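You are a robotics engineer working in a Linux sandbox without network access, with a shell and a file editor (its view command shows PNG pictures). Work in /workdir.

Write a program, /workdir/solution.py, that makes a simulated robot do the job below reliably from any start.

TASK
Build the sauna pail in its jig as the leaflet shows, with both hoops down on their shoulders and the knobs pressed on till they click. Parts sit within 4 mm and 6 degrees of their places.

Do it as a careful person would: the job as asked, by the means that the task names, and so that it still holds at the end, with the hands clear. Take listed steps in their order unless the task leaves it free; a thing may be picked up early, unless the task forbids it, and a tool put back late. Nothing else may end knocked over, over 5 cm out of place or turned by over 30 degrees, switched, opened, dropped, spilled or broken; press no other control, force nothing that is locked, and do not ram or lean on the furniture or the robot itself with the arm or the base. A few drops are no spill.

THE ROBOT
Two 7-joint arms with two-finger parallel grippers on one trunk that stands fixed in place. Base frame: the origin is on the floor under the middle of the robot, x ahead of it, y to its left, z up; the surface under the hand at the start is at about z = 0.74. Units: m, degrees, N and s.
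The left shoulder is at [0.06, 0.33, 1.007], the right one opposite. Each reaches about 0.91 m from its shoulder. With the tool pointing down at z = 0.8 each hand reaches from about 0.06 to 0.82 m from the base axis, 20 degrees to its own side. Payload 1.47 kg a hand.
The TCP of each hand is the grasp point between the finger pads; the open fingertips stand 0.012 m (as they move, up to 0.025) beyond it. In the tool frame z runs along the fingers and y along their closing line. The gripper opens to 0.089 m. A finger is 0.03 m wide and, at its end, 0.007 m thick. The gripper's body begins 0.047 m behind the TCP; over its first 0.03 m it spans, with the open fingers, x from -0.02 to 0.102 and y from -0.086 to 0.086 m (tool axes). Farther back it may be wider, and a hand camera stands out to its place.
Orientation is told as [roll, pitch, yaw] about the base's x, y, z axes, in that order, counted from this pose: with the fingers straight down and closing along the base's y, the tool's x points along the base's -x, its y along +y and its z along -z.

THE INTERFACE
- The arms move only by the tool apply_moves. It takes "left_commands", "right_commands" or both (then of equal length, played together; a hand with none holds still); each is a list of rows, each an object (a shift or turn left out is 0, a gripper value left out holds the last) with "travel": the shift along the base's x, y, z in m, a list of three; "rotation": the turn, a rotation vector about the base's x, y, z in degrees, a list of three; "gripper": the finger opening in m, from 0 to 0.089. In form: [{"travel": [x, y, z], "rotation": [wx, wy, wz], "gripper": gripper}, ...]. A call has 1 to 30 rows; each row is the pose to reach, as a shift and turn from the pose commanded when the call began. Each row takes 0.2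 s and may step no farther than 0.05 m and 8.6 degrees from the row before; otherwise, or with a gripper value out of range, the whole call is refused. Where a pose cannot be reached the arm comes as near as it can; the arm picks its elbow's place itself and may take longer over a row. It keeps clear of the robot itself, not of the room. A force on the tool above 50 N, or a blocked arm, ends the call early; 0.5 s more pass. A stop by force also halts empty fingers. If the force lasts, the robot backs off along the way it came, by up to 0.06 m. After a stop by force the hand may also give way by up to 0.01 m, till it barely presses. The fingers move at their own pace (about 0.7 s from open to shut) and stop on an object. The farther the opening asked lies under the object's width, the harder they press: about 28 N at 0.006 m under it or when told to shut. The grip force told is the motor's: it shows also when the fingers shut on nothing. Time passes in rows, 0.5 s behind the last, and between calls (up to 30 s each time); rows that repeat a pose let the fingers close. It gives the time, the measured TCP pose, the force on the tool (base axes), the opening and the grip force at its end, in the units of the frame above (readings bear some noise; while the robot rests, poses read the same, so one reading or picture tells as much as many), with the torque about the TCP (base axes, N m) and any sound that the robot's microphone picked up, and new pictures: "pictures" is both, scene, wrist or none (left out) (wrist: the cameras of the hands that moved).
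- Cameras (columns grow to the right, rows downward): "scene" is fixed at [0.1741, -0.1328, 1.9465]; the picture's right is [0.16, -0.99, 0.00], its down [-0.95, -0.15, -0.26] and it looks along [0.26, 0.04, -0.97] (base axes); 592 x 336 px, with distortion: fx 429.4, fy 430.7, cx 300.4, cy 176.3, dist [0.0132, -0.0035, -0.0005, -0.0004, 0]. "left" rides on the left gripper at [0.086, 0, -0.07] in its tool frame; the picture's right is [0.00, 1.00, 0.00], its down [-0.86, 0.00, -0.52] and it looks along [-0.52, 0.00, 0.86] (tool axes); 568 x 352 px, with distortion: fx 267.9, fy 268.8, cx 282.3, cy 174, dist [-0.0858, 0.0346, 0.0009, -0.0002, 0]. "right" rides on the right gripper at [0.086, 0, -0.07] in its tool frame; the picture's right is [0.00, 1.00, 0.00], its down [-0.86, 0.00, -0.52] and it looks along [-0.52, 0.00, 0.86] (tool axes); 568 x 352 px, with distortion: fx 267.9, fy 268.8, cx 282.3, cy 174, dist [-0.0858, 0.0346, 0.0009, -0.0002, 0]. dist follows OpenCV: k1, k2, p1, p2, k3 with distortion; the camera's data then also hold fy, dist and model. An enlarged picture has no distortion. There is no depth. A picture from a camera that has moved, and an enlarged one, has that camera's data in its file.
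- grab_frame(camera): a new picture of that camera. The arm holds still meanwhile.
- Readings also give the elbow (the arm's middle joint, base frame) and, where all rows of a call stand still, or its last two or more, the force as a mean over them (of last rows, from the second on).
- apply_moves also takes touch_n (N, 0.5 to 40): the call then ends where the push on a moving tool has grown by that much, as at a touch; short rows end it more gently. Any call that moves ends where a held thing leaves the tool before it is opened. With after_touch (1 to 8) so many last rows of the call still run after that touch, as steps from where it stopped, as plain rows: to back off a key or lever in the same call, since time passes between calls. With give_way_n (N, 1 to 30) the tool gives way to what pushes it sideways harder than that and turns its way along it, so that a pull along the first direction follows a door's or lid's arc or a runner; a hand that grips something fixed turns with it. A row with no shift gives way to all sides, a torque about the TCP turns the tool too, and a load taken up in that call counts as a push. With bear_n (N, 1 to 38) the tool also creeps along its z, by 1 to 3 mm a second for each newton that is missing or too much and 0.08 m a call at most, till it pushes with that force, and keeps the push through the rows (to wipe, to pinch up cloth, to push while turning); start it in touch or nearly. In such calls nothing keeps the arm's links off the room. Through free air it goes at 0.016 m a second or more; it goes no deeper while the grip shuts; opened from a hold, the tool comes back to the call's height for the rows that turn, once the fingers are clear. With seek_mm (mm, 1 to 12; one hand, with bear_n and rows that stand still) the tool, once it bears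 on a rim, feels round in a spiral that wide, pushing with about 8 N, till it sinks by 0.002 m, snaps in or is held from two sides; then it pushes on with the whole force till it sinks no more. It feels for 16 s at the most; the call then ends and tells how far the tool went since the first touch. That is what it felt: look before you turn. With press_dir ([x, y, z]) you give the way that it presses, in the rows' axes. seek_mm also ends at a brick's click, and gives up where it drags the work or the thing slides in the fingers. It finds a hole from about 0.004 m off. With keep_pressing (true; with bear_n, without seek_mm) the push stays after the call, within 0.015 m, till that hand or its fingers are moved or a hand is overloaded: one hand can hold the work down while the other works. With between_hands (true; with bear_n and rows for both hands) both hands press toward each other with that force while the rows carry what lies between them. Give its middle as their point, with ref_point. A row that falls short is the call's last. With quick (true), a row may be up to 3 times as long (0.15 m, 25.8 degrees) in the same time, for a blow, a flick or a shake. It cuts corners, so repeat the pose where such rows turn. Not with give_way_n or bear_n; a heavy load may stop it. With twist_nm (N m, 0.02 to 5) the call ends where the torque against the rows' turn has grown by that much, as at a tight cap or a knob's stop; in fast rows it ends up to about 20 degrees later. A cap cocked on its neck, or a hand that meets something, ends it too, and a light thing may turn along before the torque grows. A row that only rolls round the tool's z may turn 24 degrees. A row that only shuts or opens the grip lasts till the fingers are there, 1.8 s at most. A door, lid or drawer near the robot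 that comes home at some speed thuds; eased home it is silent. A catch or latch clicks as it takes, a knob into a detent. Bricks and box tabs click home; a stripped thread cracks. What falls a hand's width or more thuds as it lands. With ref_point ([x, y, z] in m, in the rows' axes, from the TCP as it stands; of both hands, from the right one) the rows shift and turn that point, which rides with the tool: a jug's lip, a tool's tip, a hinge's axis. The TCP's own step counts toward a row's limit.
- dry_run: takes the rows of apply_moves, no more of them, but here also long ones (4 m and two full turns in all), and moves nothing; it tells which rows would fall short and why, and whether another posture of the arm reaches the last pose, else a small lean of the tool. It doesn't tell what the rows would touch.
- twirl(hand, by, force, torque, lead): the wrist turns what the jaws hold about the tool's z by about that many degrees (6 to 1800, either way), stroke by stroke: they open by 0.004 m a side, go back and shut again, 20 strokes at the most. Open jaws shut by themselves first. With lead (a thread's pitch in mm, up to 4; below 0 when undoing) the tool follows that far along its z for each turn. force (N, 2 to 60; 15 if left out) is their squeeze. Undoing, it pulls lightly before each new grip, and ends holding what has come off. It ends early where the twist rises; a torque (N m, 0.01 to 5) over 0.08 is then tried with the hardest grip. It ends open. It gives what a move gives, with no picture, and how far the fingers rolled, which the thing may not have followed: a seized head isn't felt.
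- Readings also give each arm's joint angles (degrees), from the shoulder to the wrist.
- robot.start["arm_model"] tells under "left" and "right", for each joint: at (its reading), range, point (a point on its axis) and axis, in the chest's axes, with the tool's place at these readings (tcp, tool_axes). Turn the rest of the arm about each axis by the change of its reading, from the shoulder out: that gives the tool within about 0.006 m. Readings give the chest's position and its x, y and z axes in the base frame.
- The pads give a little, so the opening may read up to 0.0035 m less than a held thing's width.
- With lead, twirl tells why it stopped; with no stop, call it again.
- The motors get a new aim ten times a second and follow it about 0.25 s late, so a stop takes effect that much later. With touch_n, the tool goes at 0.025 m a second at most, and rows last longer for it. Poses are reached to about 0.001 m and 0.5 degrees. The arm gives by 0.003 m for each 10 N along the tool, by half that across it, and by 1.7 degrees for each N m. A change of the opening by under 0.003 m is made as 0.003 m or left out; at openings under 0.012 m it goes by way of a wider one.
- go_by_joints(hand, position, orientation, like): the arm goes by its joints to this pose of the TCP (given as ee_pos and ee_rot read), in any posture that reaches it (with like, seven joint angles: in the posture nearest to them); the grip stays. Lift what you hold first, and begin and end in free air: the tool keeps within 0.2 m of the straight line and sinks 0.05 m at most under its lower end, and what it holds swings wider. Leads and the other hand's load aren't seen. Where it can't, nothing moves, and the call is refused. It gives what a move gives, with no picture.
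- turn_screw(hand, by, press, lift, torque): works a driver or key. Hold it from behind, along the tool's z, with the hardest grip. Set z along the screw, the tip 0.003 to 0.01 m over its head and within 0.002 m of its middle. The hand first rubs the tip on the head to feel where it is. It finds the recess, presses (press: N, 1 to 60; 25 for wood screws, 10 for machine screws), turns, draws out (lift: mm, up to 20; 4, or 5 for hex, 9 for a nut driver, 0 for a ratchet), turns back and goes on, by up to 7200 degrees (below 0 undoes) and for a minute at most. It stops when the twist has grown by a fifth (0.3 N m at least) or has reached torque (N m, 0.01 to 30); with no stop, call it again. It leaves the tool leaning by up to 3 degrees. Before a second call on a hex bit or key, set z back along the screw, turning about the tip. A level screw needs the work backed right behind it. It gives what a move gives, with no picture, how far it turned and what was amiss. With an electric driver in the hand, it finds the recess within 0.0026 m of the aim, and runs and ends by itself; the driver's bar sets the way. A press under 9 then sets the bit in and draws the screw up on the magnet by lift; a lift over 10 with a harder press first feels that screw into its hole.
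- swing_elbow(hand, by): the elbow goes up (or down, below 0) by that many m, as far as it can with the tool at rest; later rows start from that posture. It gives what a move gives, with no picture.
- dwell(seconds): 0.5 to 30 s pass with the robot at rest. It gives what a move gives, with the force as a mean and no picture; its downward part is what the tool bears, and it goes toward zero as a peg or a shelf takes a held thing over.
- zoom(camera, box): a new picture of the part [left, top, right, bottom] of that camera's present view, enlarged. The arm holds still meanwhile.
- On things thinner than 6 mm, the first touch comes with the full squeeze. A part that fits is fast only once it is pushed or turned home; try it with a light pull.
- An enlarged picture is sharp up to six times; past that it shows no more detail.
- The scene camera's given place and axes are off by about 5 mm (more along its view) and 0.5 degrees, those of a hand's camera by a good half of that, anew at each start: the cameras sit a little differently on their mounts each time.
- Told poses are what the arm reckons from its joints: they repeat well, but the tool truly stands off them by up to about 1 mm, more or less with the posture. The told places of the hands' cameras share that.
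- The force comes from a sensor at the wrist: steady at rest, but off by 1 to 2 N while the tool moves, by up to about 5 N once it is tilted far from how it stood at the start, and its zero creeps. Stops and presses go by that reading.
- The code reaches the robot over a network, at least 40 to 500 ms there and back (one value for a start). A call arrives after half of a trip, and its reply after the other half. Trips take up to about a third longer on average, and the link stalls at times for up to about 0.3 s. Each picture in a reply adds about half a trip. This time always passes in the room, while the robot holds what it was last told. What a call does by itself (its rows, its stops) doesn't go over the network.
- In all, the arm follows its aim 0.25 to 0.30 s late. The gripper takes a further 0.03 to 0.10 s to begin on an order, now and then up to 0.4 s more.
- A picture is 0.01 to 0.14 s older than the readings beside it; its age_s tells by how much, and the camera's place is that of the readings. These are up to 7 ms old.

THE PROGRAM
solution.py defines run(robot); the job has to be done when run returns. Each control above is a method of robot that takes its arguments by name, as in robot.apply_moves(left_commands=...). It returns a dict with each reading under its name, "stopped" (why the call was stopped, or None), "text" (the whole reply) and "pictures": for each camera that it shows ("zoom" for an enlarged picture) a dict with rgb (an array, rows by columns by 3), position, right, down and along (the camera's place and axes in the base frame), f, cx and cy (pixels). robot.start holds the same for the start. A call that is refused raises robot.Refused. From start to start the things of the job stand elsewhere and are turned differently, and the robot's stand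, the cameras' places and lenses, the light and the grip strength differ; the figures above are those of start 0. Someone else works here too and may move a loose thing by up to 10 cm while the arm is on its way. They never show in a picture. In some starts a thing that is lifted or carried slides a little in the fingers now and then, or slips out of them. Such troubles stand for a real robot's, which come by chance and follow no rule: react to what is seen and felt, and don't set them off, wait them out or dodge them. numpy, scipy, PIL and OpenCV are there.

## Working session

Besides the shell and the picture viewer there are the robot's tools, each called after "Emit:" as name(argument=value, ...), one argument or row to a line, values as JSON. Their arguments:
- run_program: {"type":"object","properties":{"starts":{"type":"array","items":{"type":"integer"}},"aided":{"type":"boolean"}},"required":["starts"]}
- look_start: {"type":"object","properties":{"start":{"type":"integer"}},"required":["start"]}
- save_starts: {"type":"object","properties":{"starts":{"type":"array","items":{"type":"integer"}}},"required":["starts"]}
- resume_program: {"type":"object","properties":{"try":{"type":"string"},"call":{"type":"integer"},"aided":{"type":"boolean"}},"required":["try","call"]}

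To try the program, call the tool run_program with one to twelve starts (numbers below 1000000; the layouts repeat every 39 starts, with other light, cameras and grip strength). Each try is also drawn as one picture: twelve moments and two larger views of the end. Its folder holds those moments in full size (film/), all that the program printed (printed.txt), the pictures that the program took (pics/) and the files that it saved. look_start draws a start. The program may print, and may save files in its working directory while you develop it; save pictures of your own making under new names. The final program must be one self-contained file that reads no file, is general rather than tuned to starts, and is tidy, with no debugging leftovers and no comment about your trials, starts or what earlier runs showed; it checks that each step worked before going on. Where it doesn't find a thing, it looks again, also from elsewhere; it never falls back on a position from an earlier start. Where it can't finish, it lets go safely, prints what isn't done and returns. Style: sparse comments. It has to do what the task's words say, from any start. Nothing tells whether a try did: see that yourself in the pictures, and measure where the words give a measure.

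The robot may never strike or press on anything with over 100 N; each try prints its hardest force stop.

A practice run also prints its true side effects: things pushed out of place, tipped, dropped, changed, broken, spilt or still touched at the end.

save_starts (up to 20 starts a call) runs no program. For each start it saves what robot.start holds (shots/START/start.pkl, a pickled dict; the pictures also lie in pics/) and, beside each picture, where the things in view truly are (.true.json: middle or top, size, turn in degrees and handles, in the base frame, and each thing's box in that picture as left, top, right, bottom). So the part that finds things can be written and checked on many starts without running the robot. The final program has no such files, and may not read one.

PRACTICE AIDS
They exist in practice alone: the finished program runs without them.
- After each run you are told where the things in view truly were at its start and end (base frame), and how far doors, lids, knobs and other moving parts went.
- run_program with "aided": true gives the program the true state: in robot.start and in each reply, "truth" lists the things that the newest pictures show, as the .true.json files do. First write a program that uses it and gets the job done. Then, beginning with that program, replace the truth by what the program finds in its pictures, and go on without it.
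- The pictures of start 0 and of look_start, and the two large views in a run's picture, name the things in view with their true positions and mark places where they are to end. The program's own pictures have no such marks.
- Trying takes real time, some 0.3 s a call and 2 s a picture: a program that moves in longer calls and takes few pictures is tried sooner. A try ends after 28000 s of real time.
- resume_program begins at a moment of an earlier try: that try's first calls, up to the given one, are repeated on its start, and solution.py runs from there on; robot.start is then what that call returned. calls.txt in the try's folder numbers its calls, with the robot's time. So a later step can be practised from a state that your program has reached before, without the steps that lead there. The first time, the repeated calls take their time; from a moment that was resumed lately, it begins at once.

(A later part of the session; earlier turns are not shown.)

View /tmp/s.png

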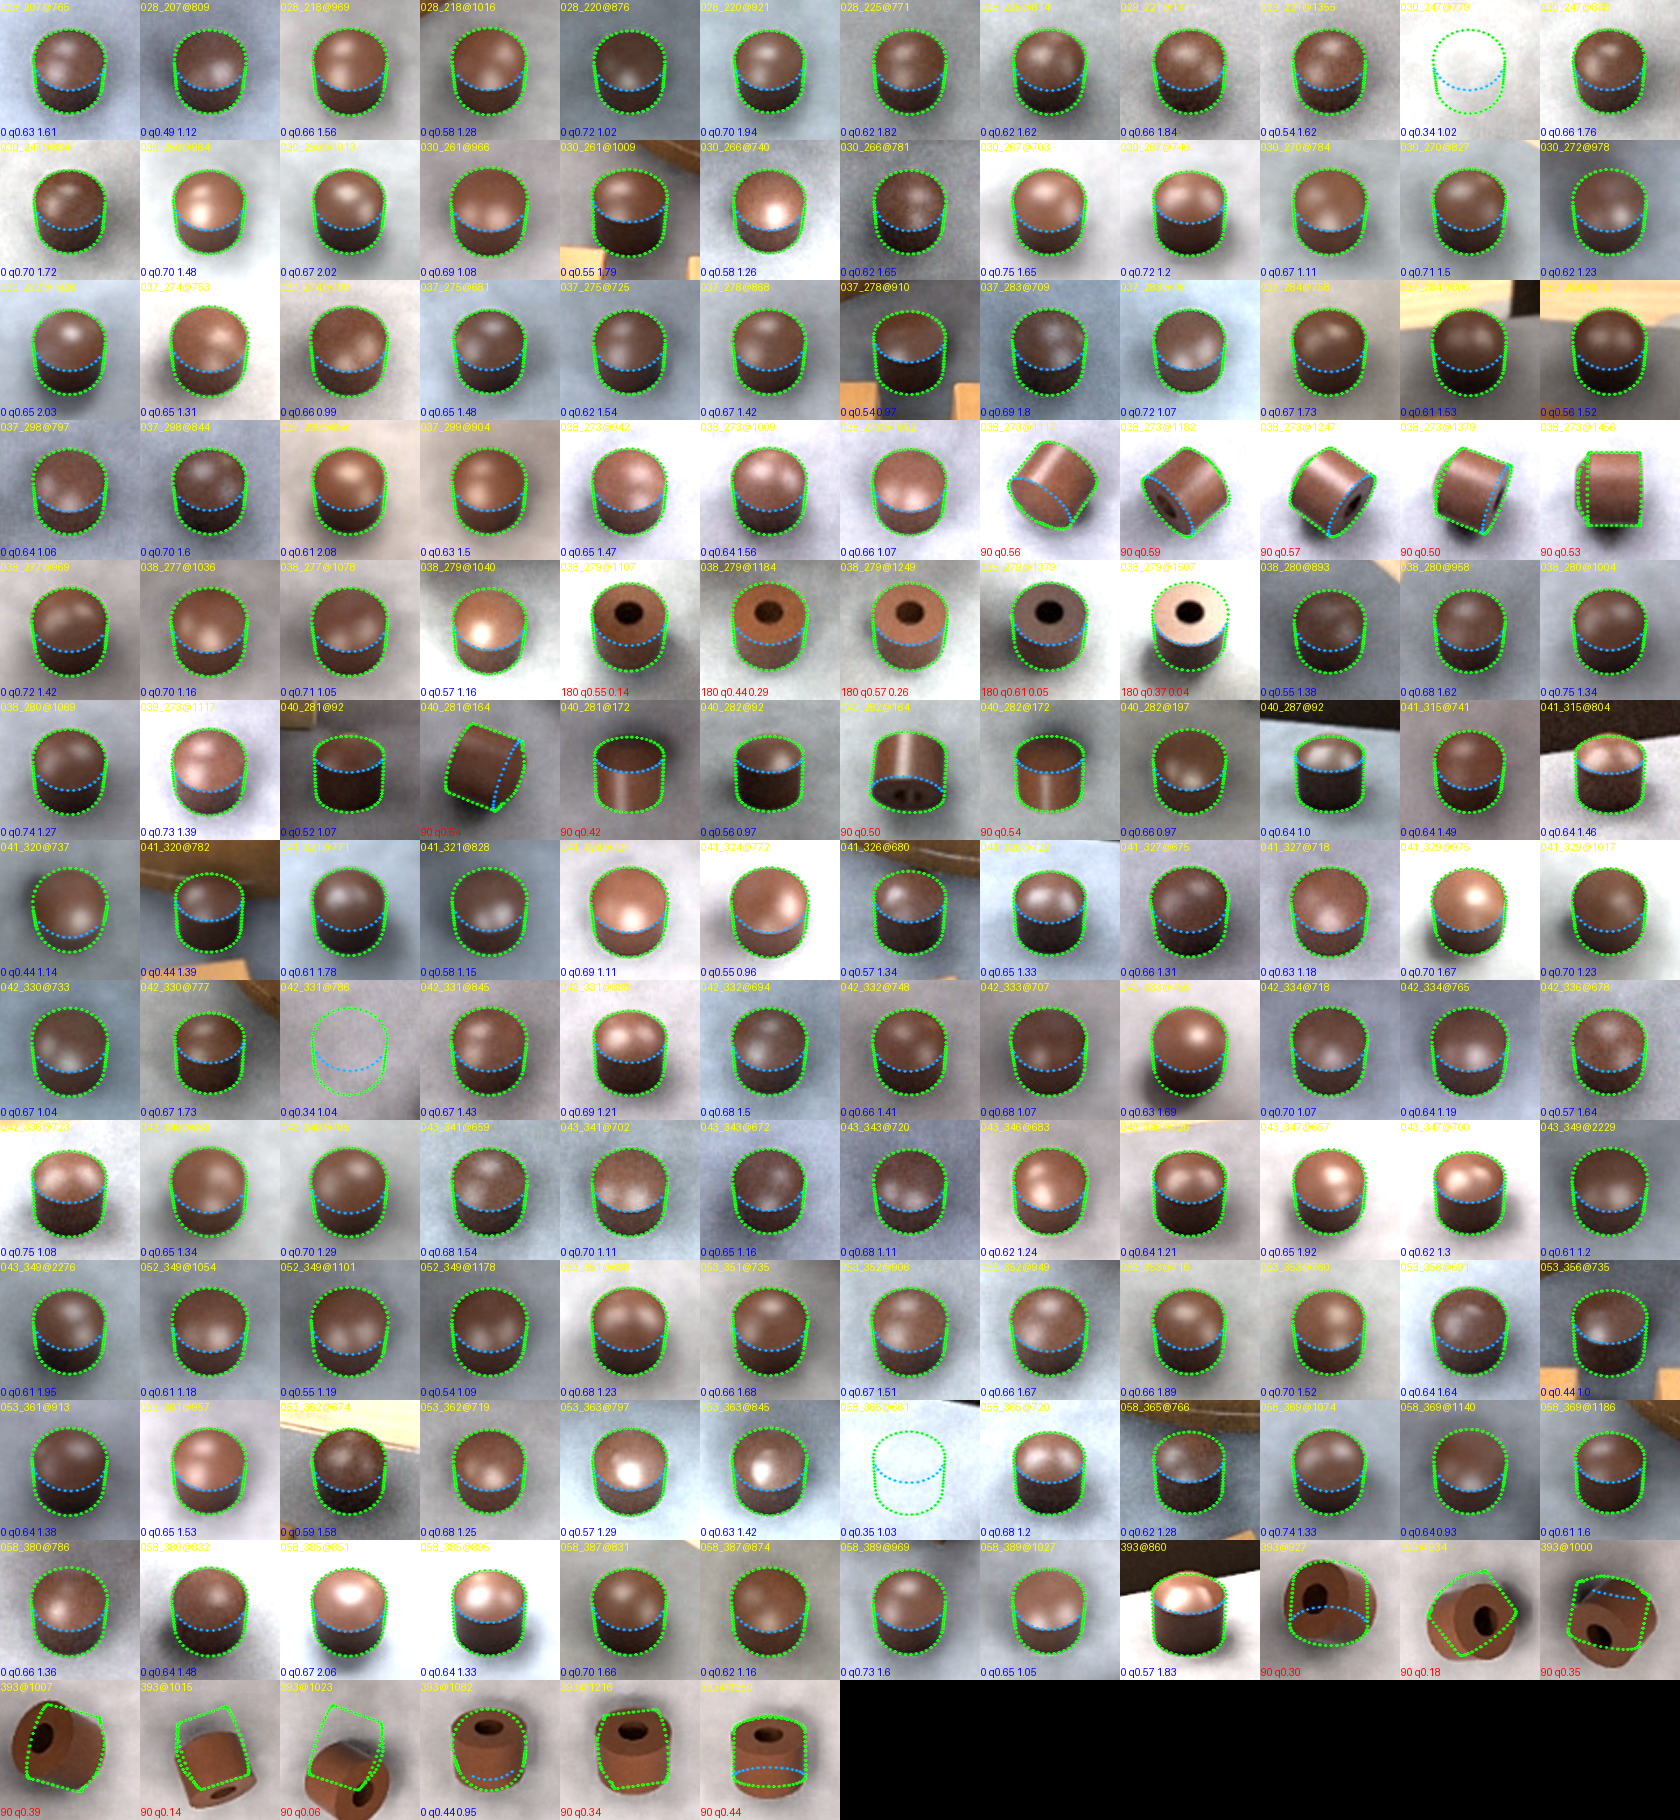

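```bash
cd /workdir && wc -l src/*.py && cat src/e_scene.py
```

```text
   171 src/a_base.py
    99 src/b_solid.py
    80 src/c_parts.py
    51 src/c_tints.py
   259 src/d_view.py
   510 src/e_scene.py
   135 src/f_rig.py
   432 src/g_plan.py
   140 src/h_look.py
   254 src/i_hand.py
   364 src/j_job.py
  2495 total


# ---------------------------------------------------------------- finding things

KIT = {'short': 12, 'tall': 2, 'wide': 1, 'narrow': 1, 'bar': 1, 'knob': 2}
STAVES, HOOPS = ('short', 'tall'), ('wide', 'narrow')
FREE = (5, 5, 5, 6, 6, 6)
VOXEL = 0.004
HALF_TURNS = (np.eye(3), rz(180), rx(180), ry(180))


def top_view(views, points, colour):
    """The mean odds of a colour at these points, over the views that have them in sight."""
    total, count = np.zeros(points.shape[:-1]).ravel(), 0.05
    for view in views:
        v, u, _, seen = view.pixels(points.reshape(-1, 3))
        total, count = total + view.odds[colour][v, u] / 255 * seen, count + seen
    return (total / count).reshape(points.shape[:-1]).astype(np.float32)


def nearest_views(thing, views, count):
    points = thing.skin()[::20]
    worth = [view.shows(thing, points).mean() * np.sqrt(view.f[0]) / np.linalg.norm(view.T[:3, 3] - thing.middle)
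             for view in views]
    return [views[i] for i in np.argsort(worth)[::-1][:count] if worth[i] > 0]


def flipped(thing, R):
    middle = thing.solid.middle
    return Thing(thing.kind, thing.T @ pose(middle - R @ middle, R))


def frame_about(axis):
    """A rotation whose z is this axis and whose x points as far up as it can."""
    y = unit(np.cross(axis, UP) + [1e-6, 0, 0])
    return np.array([np.cross(y, axis), y, axis]).T


def tilt(T):
    return np.degrees(np.arccos(np.clip(T[2, 2], -1, 1)))


def lowest(T, solid):
    return put(T, solid.corners)[:, 2].min()


def levelled(T):
    return pose(T[:3, 3], rz(heading(T[:2, 0] + [T[1, 1], -T[0, 1]])))


def fits(thing, place, within=3.0):
    """Whether a part sits in a place of the pail, to so many mm; a hoop's whole rim has to be down."""
    T, middle = inv(place) @ thing.T, thing.solid.middle
    off = np.linalg.norm(put(T, middle) - middle) / MM
    if thing.kind in HOOPS:
        return off < within and T[2, 3] / MM + HOOP_RADIUS[thing.kind] * np.radians(tilt(T)) < within + 0.5
    yaw = 0 if thing.kind == 'knob' else wrap(heading(T[:, 0]), 180 if thing.kind == 'bar' else 360)
    return off < within and max(tilt(T), abs(yaw)) < 1.5 * within


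def best_fit(kind, starts, views, leeway, favour=0.02):
    """The best of the fits from these poses, with some favour for the first."""
    guesses = [Thing(kind, T) for T in starts]
    for guess in guesses:
        guess.quality = refine([guess], views, leeway, (3, 2, 1), guess.T)
    return max(guesses, key=lambda guess: guess.quality + favour * (guess is guesses[0]))


class Scene:
    """Where the jig, the racks, the leaflet, the table and the parts are."""

    def __init__(self):
        self.outline = None
        self.fixtures, self.built, self.loose = [], [], []
        self.blocked, self.noticed = [], []
        self.random = np.random.default_rng(1)

    @property
    def things(self):
        return self.fixtures + self.built + self.loose

    @property
    def jig(self):
        return self.fixtures[0].T

    @property
    def table(self):
        return self.jig[2, 3]

    def slot(self, k):
        return self.jig @ pose(R=rz(90 + k * PITCH)) @ pose(np.array([APOTHEM, 0, GROOVE_FLOOR]) * MM)

    def slot_of(self, stave):
        return self.slot(round((heading(put(inv(self.jig), stave.T[:3, 3])) - 90) / PITCH))

    def variant(self, loose, built=None):
        """The scene as it would be with other parts."""
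        scene = copy.copy(self)
        scene.loose, scene.built = loose, built or self.built
        return scene

    def stage(self, views):
        return [view.stage(self.things) for view in views]

    def find_jig(self, views):
        """A pale disc in a brown ring."""
        points = grid((0.1, 0.95), (-0.6, 0.6), TABLE + 0.029, 0.004)
        r = np.hypot(*np.mgrid[-25:26, -25:26]) * 4
        disc, ring = (np.float32(mask / mask.sum()) for mask in (r < 64, (r > 73) & (r < 98)))
        score = np.minimum(cv2.filter2D(top_view(views, points, PALE), -1, disc),
                           cv2.filter2D(top_view(views, points, BROWN), -1, ring))
        if score.max() < 0.45:
            return False
        self.fixtures = [Thing(kind, pose([*points.reshape(-1, 3)[score.argmax(), :2], TABLE])) for kind in JIG]
        self.fit_jig(views, (12, 8, 5), (), 0)
        return True

    def fit_jig(self, views, reaches, cameras, yaw=3):
        fitted = [thing for thing in self.fixtures if thing.kind in ('base', 'rim', 'rack')]
        refine(fitted, self.stage(views), (10, 10, 0, 0, 0, yaw), reaches, self.jig, cameras, 100)
        self.fixtures[2].T = self.jig

    def find_racks(self, views):
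        """Long brown blocks near the jig, with felt around them."""
        step, (x, y) = 0.004, self.jig[:2, 3]
        points = grid((x - 0.36, x + 0.36), (y - 0.5, y + 0.5), self.table + 0.02, step)
        brown = (top_view(views, points, BROWN) - top_view(views, points, FELT))
        brown *= flat_distance(points, self.jig[:3, 3]) > 0.108
        cells = np.stack(np.mgrid[-48:49, -48:49], -1) * step
        yaws, scores = np.arange(-90, 90, 2.0), []
        for yaw in yaws:
            out = (np.abs(cells @ rz(yaw)[:2, :2]) - SOLIDS['rack'].corners.max(0)[:2]).max(-1)
            block, border = (mask / mask.sum() for mask in (out < 0, (out > 0.004) & (out < 0.025)))
            scores.append(cv2.filter2D(brown, -1, np.float32(block - 0.7 * border), borderType=0))
        scores = np.array(scores)
        scores *= np.minimum(1, self.inset(points) / 0.03).clip(0)
        for _ in range(2):
            k, i, j = np.unravel_index(scores.argmax(), scores.shape)
            T = pose([*points[i, j, :2], self.table], rz(yaws[k]))
            if scores[k, i, j] > 0.45:
                racks = [Thing('rack', T @ pose([slide, 0, 0])) for slide in (0, -0.008, 0.008)]
                merits = [refine([rack], self.stage(views), (6, 6, 0, 0, 0, 3), (6, 3, 2)) for rack in racks]
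                self.fixtures.append(racks[np.argmax(merits)])
            scores[:, (np.abs(put(inv(T), points)[..., :2]) < (0.3, 0.06)).all(-1)] = 0

    def find_heading(self, views):
        """The base's corners give the jig's heading up to a stave's width; the racks along it tell which one holds."""
        base = self.fixtures[0]
        rough = [heading(thing.T[:, 0]) for thing in self.fixtures if thing.kind == 'rack'] or [0.0]
        turned = [Thing('base', pose(base.T[:3, 3], rz(np.mean(rough) + yaw))) for yaw in np.arange(-12, 13, 4.0)]
        merits = [refine([thing], self.stage(views), (0.5, 0.5, 0, 0, 0, 3), (2, 1.5), thing.T) for thing in turned]
        yaw = np.mean(rough) + wrap(heading(turned[np.argmax(merits)].T[:, 0]) - np.mean(rough), PITCH)
        self.fixtures[:3] = [Thing(kind, pose(base.T[:3, 3], rz(yaw))) for kind in JIG]

    def find_table(self, views):
        points = grid((0.0, 1.3), (-1.2, 1.2), self.table, 0.008)
        felt = ndimage.binary_opening(top_view(views, points, FELT) > 0.62, iterations=2)
        labels, _ = ndimage.label(felt)
        abreast = np.abs(put(inv(self.jig), points)[..., 0]) < 0.1
        sizes = np.bincount(labels[abreast & felt])
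        spots = put(inv(self.jig), points[np.isin(labels, np.flatnonzero(sizes > 0.1 * sizes.max()))])
        low, high = np.percentile(spots[:, :2], [0.3, 99.7], axis=0)
        self.outline = low, high

    def inset(self, points):
        """How far inside the table's edge these points are."""
        spots = put(inv(self.jig), points)[..., :2]
        return np.minimum(spots - self.outline[0], self.outline[1] - spots).min(-1)

    def find_leaflet(self, views):
        """A leaning sheet beyond the jig: white, or brownish in shade."""
        s, t = (a.ravel() for a in np.meshgrid(np.arange(-0.17, 0.6, 0.06), np.arange(-0.27, 0.28, 0.02)))
        points = s[:, None] * SOLIDS['leaflet'].corners[4] * [1, 0, 1] + t[:, None] * [0, 1, 0]
        points[:, 2] = np.maximum(points[:, 2], 0)
        sign = np.where((s > 0) & (np.abs(t) < 0.214), 1.0, -1.5)
        best = self.jig @ pose([0.26, 0, 0])
        for dx, dy, yaw in ((0.02, 0.04, 0), (0.005, 0.01, 4), (0.002, 0.003, 1)):
            poses = [best @ pose([i * dx, j * dy, 0], rz(k * yaw))
                     for i, j, k in itertools.product(range(-5, 6), range(-5, 6), range(-2, 3) if yaw else [0])]
            spots = np.array([put(T, points) for T in poses])
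            best = poses[((top_view(views, spots, PAPER) + top_view(views, spots, BROWN)) @ sign).argmax()]
        self.fixtures.append(Thing('leaflet', best))

    def evidence(self, view):
        """Per pixel, how much better a pale, red or dark thing would account for it than the staged things do."""
        expected = np.array([thing.solid.colour for thing in view.staged] + [FELT], np.uint8)[view.label]
        expected[(view.label < 0) & (self.inset(self.ground(view)) < 0)] = PAPER
        odds = view.odds * np.float32(1 / 255)
        fitting = [odds[FELT], odds[PALE], odds[BROWN] + 0.3 * odds[DARK], odds[RED], odds[DARK] + odds[RED],
                   odds[PAPER] + odds[FELT] + 0.5 * (odds[PALE] + odds[RED] + odds[DARK])]
        fit = np.max([cv2.dilate(np.uint8(expected == c), None) * fitting[c] for c in range(6)], 0)
        fit = np.maximum(fit, odds[FELT])
        gains = [np.log((mine + 0.05) / (fit + 0.05))
                 for mine in (odds[PALE], cv2.dilate(odds[RED], None), odds[DARK] + 0.3 * odds[RED])]
        return {colour: np.minimum(gain, 2 * gain) for colour, gain in zip((PALE, RED, DARK), gains)}

    def changed(self, view):
        """What in this view isn't as it was thought to be, if anything. Each spot is reported only once."""
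        def news(spots, least):
            if self.noticed:
                spots = spots[cKDTree(self.noticed).query(spots)[0] > 0.02]
            self.noticed += list(spots) if len(spots) >= least else []
            return len(spots) >= least

        view.stage(self.things)
        for thing in self.loose:
            felt, hidden = view.felt[view.area(thing)], view.blind[view.label == view.staged.index(thing)].sum()
            in_sight = len(felt) > max(hidden, 200 if thing.kind in HOOPS else 40)
            if in_sight and felt.mean() > 0.6 and news(thing.middle[None], 1):
                return f'a {NAMES[thing.kind]} is gone'
        ground = self.ground(view)
        bare = (view.label < 0) & ~view.blind & (view.rgb[..., 2] < 235) & (self.inset(ground) > 0.02)
        bare = cv2.erode(np.uint8(bare), None, iterations=4) & (put(inv(self.fixtures[-1].T), ground)[..., 0] < -0.03)
        strange = cv2.erode(bare & np.uint8(view.odds[PALE] // 2 + view.odds[RED] // 2 > 100), None)
        if news(ground[strange > 0], 150):
            return 'something has turned up'

    def ground(self, view):
        """Where each pixel's ray meets the table's plane."""
        x, y = view.rays((0, 0), view.size)
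        ray = np.stack(np.broadcast_arrays(x, y, np.float32(1)), -1) @ view.T[:3, :3].T.astype(np.float32)
        return view.T[:3, 3] + ray * ((self.table - view.T[2, 3]) / np.minimum(ray[..., 2:], -1e-3))

    def volumes(self, views):
        """The mean evidence for each colour in a grid of voxels over the table."""
        origin, shape = self.jig[:3, 3] + [-0.34, -0.66, VOXEL / 2], (175, 330, 52)
        total, count = np.zeros((shape[2], *shape[:2], 3), np.float32), np.full((shape[2], *shape[:2]), 1.5, np.float32)
        i, j = np.indices(shape[:2], np.float32)
        for view in self.stage(views):
            limit = np.where(view.blind, 0, np.minimum(view.depth, 9)).astype(np.float32)
            view.gains = self.evidence(view)
            layers = cv2.merge([*view.gains.values(), limit])
            K = np.array([[view.f[0], 0, view.c[0]], [0, view.f[1], view.c[1]], [0, 0, 1]])
            P = K @ inv(view.T)[:3]
            for k in range(shape[2]):
                H = np.c_[P[:, 1] * VOXEL, P[:, 0] * VOXEL, P @ [*origin + UP * k * VOXEL, 1]]
                layer = cv2.warpPerspective(layers, H, shape[1::-1], flags=cv2.WARP_INVERSE_MAP | cv2.INTER_NEAREST)
                depth = np.float32(H[2, 0]) * j + np.float32(H[2, 1]) * i + np.float32(H[2, 2])
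                seen = (depth > 0.05) & (depth < layer[..., 3])
                total[k] += layer[..., :3] * seen[..., None]
                count[k] += seen
        return {colour: Volume(origin, (total[..., n] / count).transpose(1, 2, 0))
                for n, colour in enumerate((PALE, RED, DARK))}

    def missing(self):
        kinds = [thing.kind for thing in self.built + self.loose]
        return [kind for kind, count in KIT.items() for _ in range(count - kinds.count(kind))]

    def find_parts(self, views):
        """Adds the parts that these views show and that aren't known yet, then reconsiders the doubtful ones."""
        known, tried = list(self.loose), []
        for _ in range(3):
            before = len(self.loose)
            for colour, volume in self.volumes(views).items():
                failures = 0
                while failures < 2 + 3 * any(SOLIDS[kind].colour == colour for kind in self.missing()):
                    seed = volume.seed()
                    if seed is None:
                        break
                    if any(colour == c and np.linalg.norm(seed - p) < 0.01 for c, p in tried):
                        continue
                    thing = self.part_at(seed, [k for k in KIT if SOLIDS[k].colour == colour], volume, views)
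                    if thing:
                        volume.clear(thing)
                        self.loose.append(thing)
                        self.stage(views)
                    else:
                        failures += 1
                        tried.append((colour, seed))
            for thing in self.loose[before:]:
                if tilt(thing.T) > 1 or thing.quality < 0.3:
                    self.reconsider(thing, views)
            if len(self.loose) == before:
                break
        for kind, count in KIT.items():
            rivals = [thing for thing in self.loose if thing.kind == kind]
            rivals.sort(key=lambda thing: -(thing in known) - thing.quality * thing.cover)
            for thing in rivals[count - sum(t.kind == kind for t in self.built):]:
                print('surplus', thing.kind, thing.middle.round(3), round(tilt(thing.T)), thing.quality, thing.cover)  # DEV
                self.loose.remove(thing)

    def across_jig(self):
        return [thing for thing in self.loose if flat_distance(thing.skin(), self.jig[:3, 3]).min() < 0.092]

    def encircles(self, hoop):
        return flat_distance(hoop.middle, self.jig[:3, 3]) < 0.015 and hoop.middle[2] < self.table + 0.135

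    def cover(self, thing, views):
        """How well the colours in these views bear a part out; pine in the sun comes out white."""
        for view in views:
            view.gains = self.evidence(view.stage([other for other in self.things if other is not thing]))
            view.gains[PALE][view.rgb.min(-1) > 225] = 0.6
        gain, area = np.sum([view.gain(thing) for view in views] + [(0, 1e-9)], 0)
        return gain / area

    def see_through(self, thing, views):
        """The share of a part's pixels that show the felt instead; pale wood in shade passes for brown."""
        felt = [view.felt[view.area(thing)] for view in self.stage(views)]
        return np.concatenate(felt + [[False]]).mean()

    def recheck(self, thing, views):
        """Fits a loose part afresh to some close views."""
        self.stage(views)
        if thing.kind == 'knob':
            self.settle_knob(thing, views)
        else:
            thing.quality = self.settle(thing, views, (3, 2, 1))
        if thing.kind in STAVES and lowest(thing.T, thing.solid) < self.table - MM:
            self.unsink(thing, views)
        thing.cover = self.cover(thing, views)

    def unsink(self, stave, views):
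        """Views from one side tell little of depth, so a stave that seems sunk into the table is laid on it."""
        up = max((stave.T[:3, :3] @ R[2] for R in LYING), key=lambda up: up[2])
        T = pose(stave.middle, turn(np.degrees(np.cross(up, UP)))) @ shifted(stave.T, -stave.middle)
        rise = self.table - lowest(T, stave.solid)
        if up[2] > 0.985 and -0.001 < rise < 0.01:
            stave.T = shifted(T, rise * UP)
            stave.quality = refine([stave], views, (4, 4, 0.2, 0.2, 0.2, 5), (3, 2, 1))

    def settle_knob(self, knob, views):
        """A knob's outline tells whether it lies on its side, and its dark bore whether it stands on its head."""
        def fitted(R):
            T = pose(knob.middle - R @ knob.solid.middle, R)
            guess = Thing('knob', shifted(T, (lowest(knob.T, knob.solid) - lowest(T, knob.solid)) * UP))
            for view in views:
                view.stage([other for other in self.things if other is not knob] + [guess])
            return refine([guess], views, (5, 5, 1, 0, 0, 12 * (abs(R[2, 2]) < 0.7)), (3, 2, 1, 0.6)), guess.T

        now = fitted(knob.T[:3, :3])
        other = max(map(fitted, [np.eye(3)] + [rz(yaw) @ ry(-90) for yaw in range(0, 360, 30)]), key=lambda fit: fit[0])
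        knob.quality, knob.T = other if other[0] > 1.06 * now[0] else now
        if abs(knob.T[2, 2]) > 0.7:
            rings = knob.middle + np.array([circle(r, KNOB_HEIGHT / 2) for r in (1.5, 7.5)]) * MM
            bore, face = sample(views[-1].rgb, views[-1].project(rings)).sum(-1)
            print('  bore', round(np.median(bore) / np.percentile(face, 25), 2))  # DEV
            if (np.median(bore) < 0.7 * np.percentile(face, 25)) != (knob.T[2, 2] < 0):
                knob.quality, knob.T = fitted(knob.T[:3, :3] @ rx(180))

    def follow(self, thing, views):
        """Fits a part that was slid along the table, and may have lagged or turned."""
        guesses = [Thing(thing.kind, pose(thing.middle + [x, y, 0], rz(yaw)) @ shifted(thing.T, -thing.middle))
                   for x, y, yaw in itertools.product((0, 0.008, -0.008), (0, 0.008, -0.008), (0, 9, -9, 18, -18))]
        for view in views:
            view.stage([other for other in self.things if other is not thing])
        thing.T = max(guesses, key=lambda guess: refine([guess], views, (6, 6, 0.5, 1, 1, 8), (6, 4, 2, 1))).T

    def measure_built(self, views, close=True):
        """Fits each part of the pail to the views, and forgets those that they don't show."""
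        for view in self.stage(views) if close else ():
            rim = Thing('rim', self.jig)
            view.stage([thing for thing in self.things if thing.kind != 'rim'] + [rim])
            refine([rim], [view], (1, 1, 0, 0, 0, 0), (2, 1), most=300)
            view.told = self.jig @ inv(rim.T) @ view.told
            view.patches.clear()
        for thing in list(self.built):
            near = nearest_views(thing, self.stage(views), 6)
            for view in near:
                view.stage([other for other in self.things if other is not thing])
            if thing.kind in STAVES:
                leeway, pivot = (0.5, 0.7, 0.7, 1.2, 1.5, 1), self.slot_of(thing) @ pose(0.012 * UP)
                leans = 0, 1.4, -1.4, -3.5, *range(4, 19, 2)
                starts = [pivot @ pose(R=ry(lean)) @ pose(-0.012 * UP) for lean in leans]
                best = best_fit(thing.kind, starts[:3], near, leeway)
                if best.quality < 0.25:
                    best = best_fit(thing.kind, [best.T] + starts[3:], near, (1.5, 1, 1, 2, 2, 2), 0.08)
            elif thing.kind in HOOPS and thing.seated and not close:
                best = thing
            else:
                cocked = [pose(0.007 * UP, turn(axis)) for axis in circle(5, 0, 6) if thing.kind in HOOPS]
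                best = best_fit(thing.kind, [thing.T] + [thing.T @ T for T in cocked], near, (1.5, 1.5, 4, 3, 3, 1))
            thing.T, thing.quality = best.T, best.quality
            thing.cover = self.cover(thing, near)
            if self.see_through(thing, near) > 0.04 if thing.kind == 'short' else thing.cover < -0.5:
                print('dropping', thing.kind, thing.quality, thing.cover)  # DEV
                self.built.remove(thing)
        self.stage(views)

    def part_at(self, seed, kinds, volume, views):
        """The part that best accounts for the evidence around this point, if any does."""
        found = [(*volume.search(kind, volume.guesses(kind, seed, self.table, self.random), self.random), kind)
                 for kind in kinds]
        guesses = []
        for score, T, kind in found:
            if score > max(0.2, 0.7 * max(f[0] for f in found)):
                guesses += [Thing(kind, volume.search(kind, flipped(Thing(kind, T), R).T[None], self.random, 0.4)[1])
                            for R in HALF_TURNS[:4 if kind in STAVES else 1]]
                guesses += self.rest_poses(Thing(kind, T))
        thing = guesses and self.best_of(guesses, views)
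        if thing:
            core = put(thing.T, thing.solid.core)
            shared = max((other.solid.distance(put(inv(other.T), core)) < 0).mean() for other in self.things)
            if thing.quality > 0.18 and thing.cover > 0.3 and shared < 0.15 and not self.printed(thing):
                return thing

    def printed(self, thing):
        """Whether this is only a picture on the leaflet, or something behind it."""
        spots = [put(inv(other.T), thing.middle) for other in self.fixtures if other.kind == 'leaflet']
        return any(x > 0.566 * z - 0.008 and abs(y) < 0.24 for x, y, z in spots)

    def rest_poses(self, thing):
        """The ways that a part near this pose could stand or lie."""
        axis, middle = thing.T[:3, 0 if thing.kind == 'bar' else 2], thing.middle
        if thing.kind == 'bar':
            turns = [frame_about(axis) @ ry(-90) @ rx(roll) for roll in (90, 180)]
        elif thing.kind in STAVES and abs(axis[2]) < 0.9:
            turns = [frame_about(way * axis) @ rz(roll) for way in (1, -1) for roll in (0, 180)]
        else:
            upright = [levelled(flipped(thing, R).T)[:3, :3] for R in HALF_TURNS[2 * (axis[2] < 0):][:2]]
            return [Thing(thing.kind, pose([*(middle - R @ thing.solid.middle)[:2], self.table], R))
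                    for R in upright[:1 + (thing.kind in STAVES)]]
        return [Thing(thing.kind, pose(middle - R @ thing.solid.middle, R)) for R in turns]

    def reconsider(self, thing, views):
        """Tries the other ways that a part could lie, given all the rest."""
        self.loose.remove(thing)
        near = self.stage(nearest_views(thing, views, 8))
        for view in near:
            view.gains = self.evidence(view)
        best = self.best_of([Thing(thing.kind, thing.T)] + self.rest_poses(thing), near)
        if thing.kind in STAVES and tilt(best.T) > 20:
            slides = [Thing(best.kind, best.T @ pose(slide * UP)) for slide in (0, -0.025, -0.012, 0.012, 0.025)]
            best = self.best_of(slides, near)
            best = self.best_of([flipped(best, R @ rz(roll)) for R in HALF_TURNS for roll in (0, 90)], near)
            best = self.best_of([Thing(best.kind, best.T @ pose([x, y, 0])) for x, y in
                                 ((0, 0), (0.007, 0), (-0.007, 0), (0, 0.008), (0, -0.008))], near)
        thing.T, thing.quality, thing.cover = best.T, best.quality, best.cover
        self.loose.append(thing)
        self.stage(views)

    def best_of(self, guesses, views, reaches=(6, 4, 2.5, 1.5)):
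        near = nearest_views(guesses[0], views, 8)
        worth = []
        for thing in guesses:
            thing.quality = self.settle(thing, near, reaches)
            gain, area = np.sum([view.gain(thing) for view in near] + [(0, 1e-9)], 0)
            sunk = self.table - lowest(thing.T, thing.solid)
            thing.cover = gain / area
            likely = 0.5 if thing.kind not in STAVES and tilt(thing.T) > 1 else 0.7 if sunk > 0.004 else 1
            worth.append(likely * thing.quality * max(gain, 0))
        return guesses[np.argmax(worth)]

    def settle(self, thing, views, reaches):
        """Fits a loose part to the views; one that all but stands on the table is stood on it."""
        if thing.kind not in STAVES and thing.T[2, 2] < -0.7:
            thing.T = flipped(thing, rx(180)).T
        standing = tilt(thing.T) < 0.5 and abs(thing.T[2, 3] - self.table) < MM
        quality = refine([thing], views, (5, 5, 0.2, 0, 0, 6) if standing else FREE, reaches)
        if tilt(thing.T) < 2.5 and abs(thing.T[2, 3] - self.table) < 0.004:
            middle, thing.T = thing.middle, levelled(thing.T)
            thing.T[:3, 3] += np.r_[(middle - thing.middle)[:2], self.table - thing.T[2, 3]]
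            quality = 1.1 * refine([thing], views, (3, 3, 0.2, 0, 0, 5), reaches[-2:])
        return quality


class Volume:
    """Evidence for one colour, voxel by voxel."""

    def __init__(self, origin, values):
        self.origin, self.values = origin, np.ascontiguousarray(np.maximum(values, -1.5))
        self.cells = np.argwhere(self.values > 0.5)
        self.density = ndimage.uniform_filter(np.maximum(self.values, 0), 3)[tuple(self.cells.T)]

    def seed(self):
        """The densest spot that hasn't been handed out yet."""
        if len(self.cells) and self.density.max() > 0.3:
            cell = self.cells[self.density.argmax()]
            self.density[np.abs(self.cells - cell).max(1) < 5] = 0
            return self.origin + cell * VOXEL

    def clear(self, thing):
        points = put(inv(thing.T), self.origin + self.cells * VOXEL)
        near = np.flatnonzero(np.linalg.norm(points - thing.solid.middle, axis=1) < thing.solid.radius + 0.02)
        distance = thing.solid.distance(points[near])
        self.density[near[distance < 0.008]] = 0
        self.values[tuple(self.cells[near[distance < 0.003]].T)] = -0.5

    def score(self, points, poses):
        cells = (poses[:, :3, :3] @ points.T + (poses[:, :3, 3] - self.origin)[..., None]) / VOXEL
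        cells = np.rint(cells).astype(np.int32).transpose(1, 0, 2)
        values = self.values.take(np.ravel_multi_index(cells, self.values.shape, mode='clip'))
        return np.where(cells[2] < 0, -1.5, values).mean(1)

    def guesses(self, kind, seed, table, random, n=3000):
        """Poses through the seed: a third standing on the table, a third lying flat, a third any way."""
        core = SOLIDS[kind].core
        poses = np.tile(np.eye(4), (n, 1, 1))
        angles = np.c_[random.choice([0, 90, 180], n), np.full(n, 90 * (kind in STAVES)), random.uniform(0, 360, n)]
        angles[::3, :2] = 0
        angles[1::3, :2] = random.normal(0, 8, (n // 3, 2)) if kind in HOOPS else random.uniform(0, 360, (n // 3, 2))
        poses[:, :3, :3] = Rotation.from_euler('zyz', angles, degrees=True).as_matrix()
        poses[:, :3, 3] = seed - np.einsum('nij,nj->ni', poses[:, :3, :3], core[random.integers(len(core), size=n)])
        poses[::3, 2, 3] = table
        return poses

    def search(self, kind, poses, random, boldness=1.0):
        """The best score and pose that a random search from these poses finds."""
        solid = SOLIDS[kind]
        scores = self.score(solid.core[::3], poses)
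        for size in boldness * np.array([1, 0.8, 0.6, 0.45, 0.3, 0.2, 0.15]):
            parents = np.repeat(poses[np.argsort(scores)[-10:]], 40 if len(poses) > 1 else 400, 0)
            steps = np.tile(np.eye(4), (len(parents), 1, 1))
            angles = random.normal(0, size, (len(parents), 3)) * ([8, 8, 25] if kind in STAVES else [8, 6, 8])
            steps[:, :3, :3] = Rotation.from_rotvec(angles, degrees=True).as_matrix()
            steps[:, :3, 3] = random.normal(0, 0.006 * size, (len(parents), 3))
            steps[:, :3, 3] += solid.middle - steps[:, :3, :3] @ solid.middle
            steps[::40] = np.eye(4)
            poses = parents @ steps
            scores = self.score(solid.core, poses)
        return scores.max(), poses[scores.argmax()]
```

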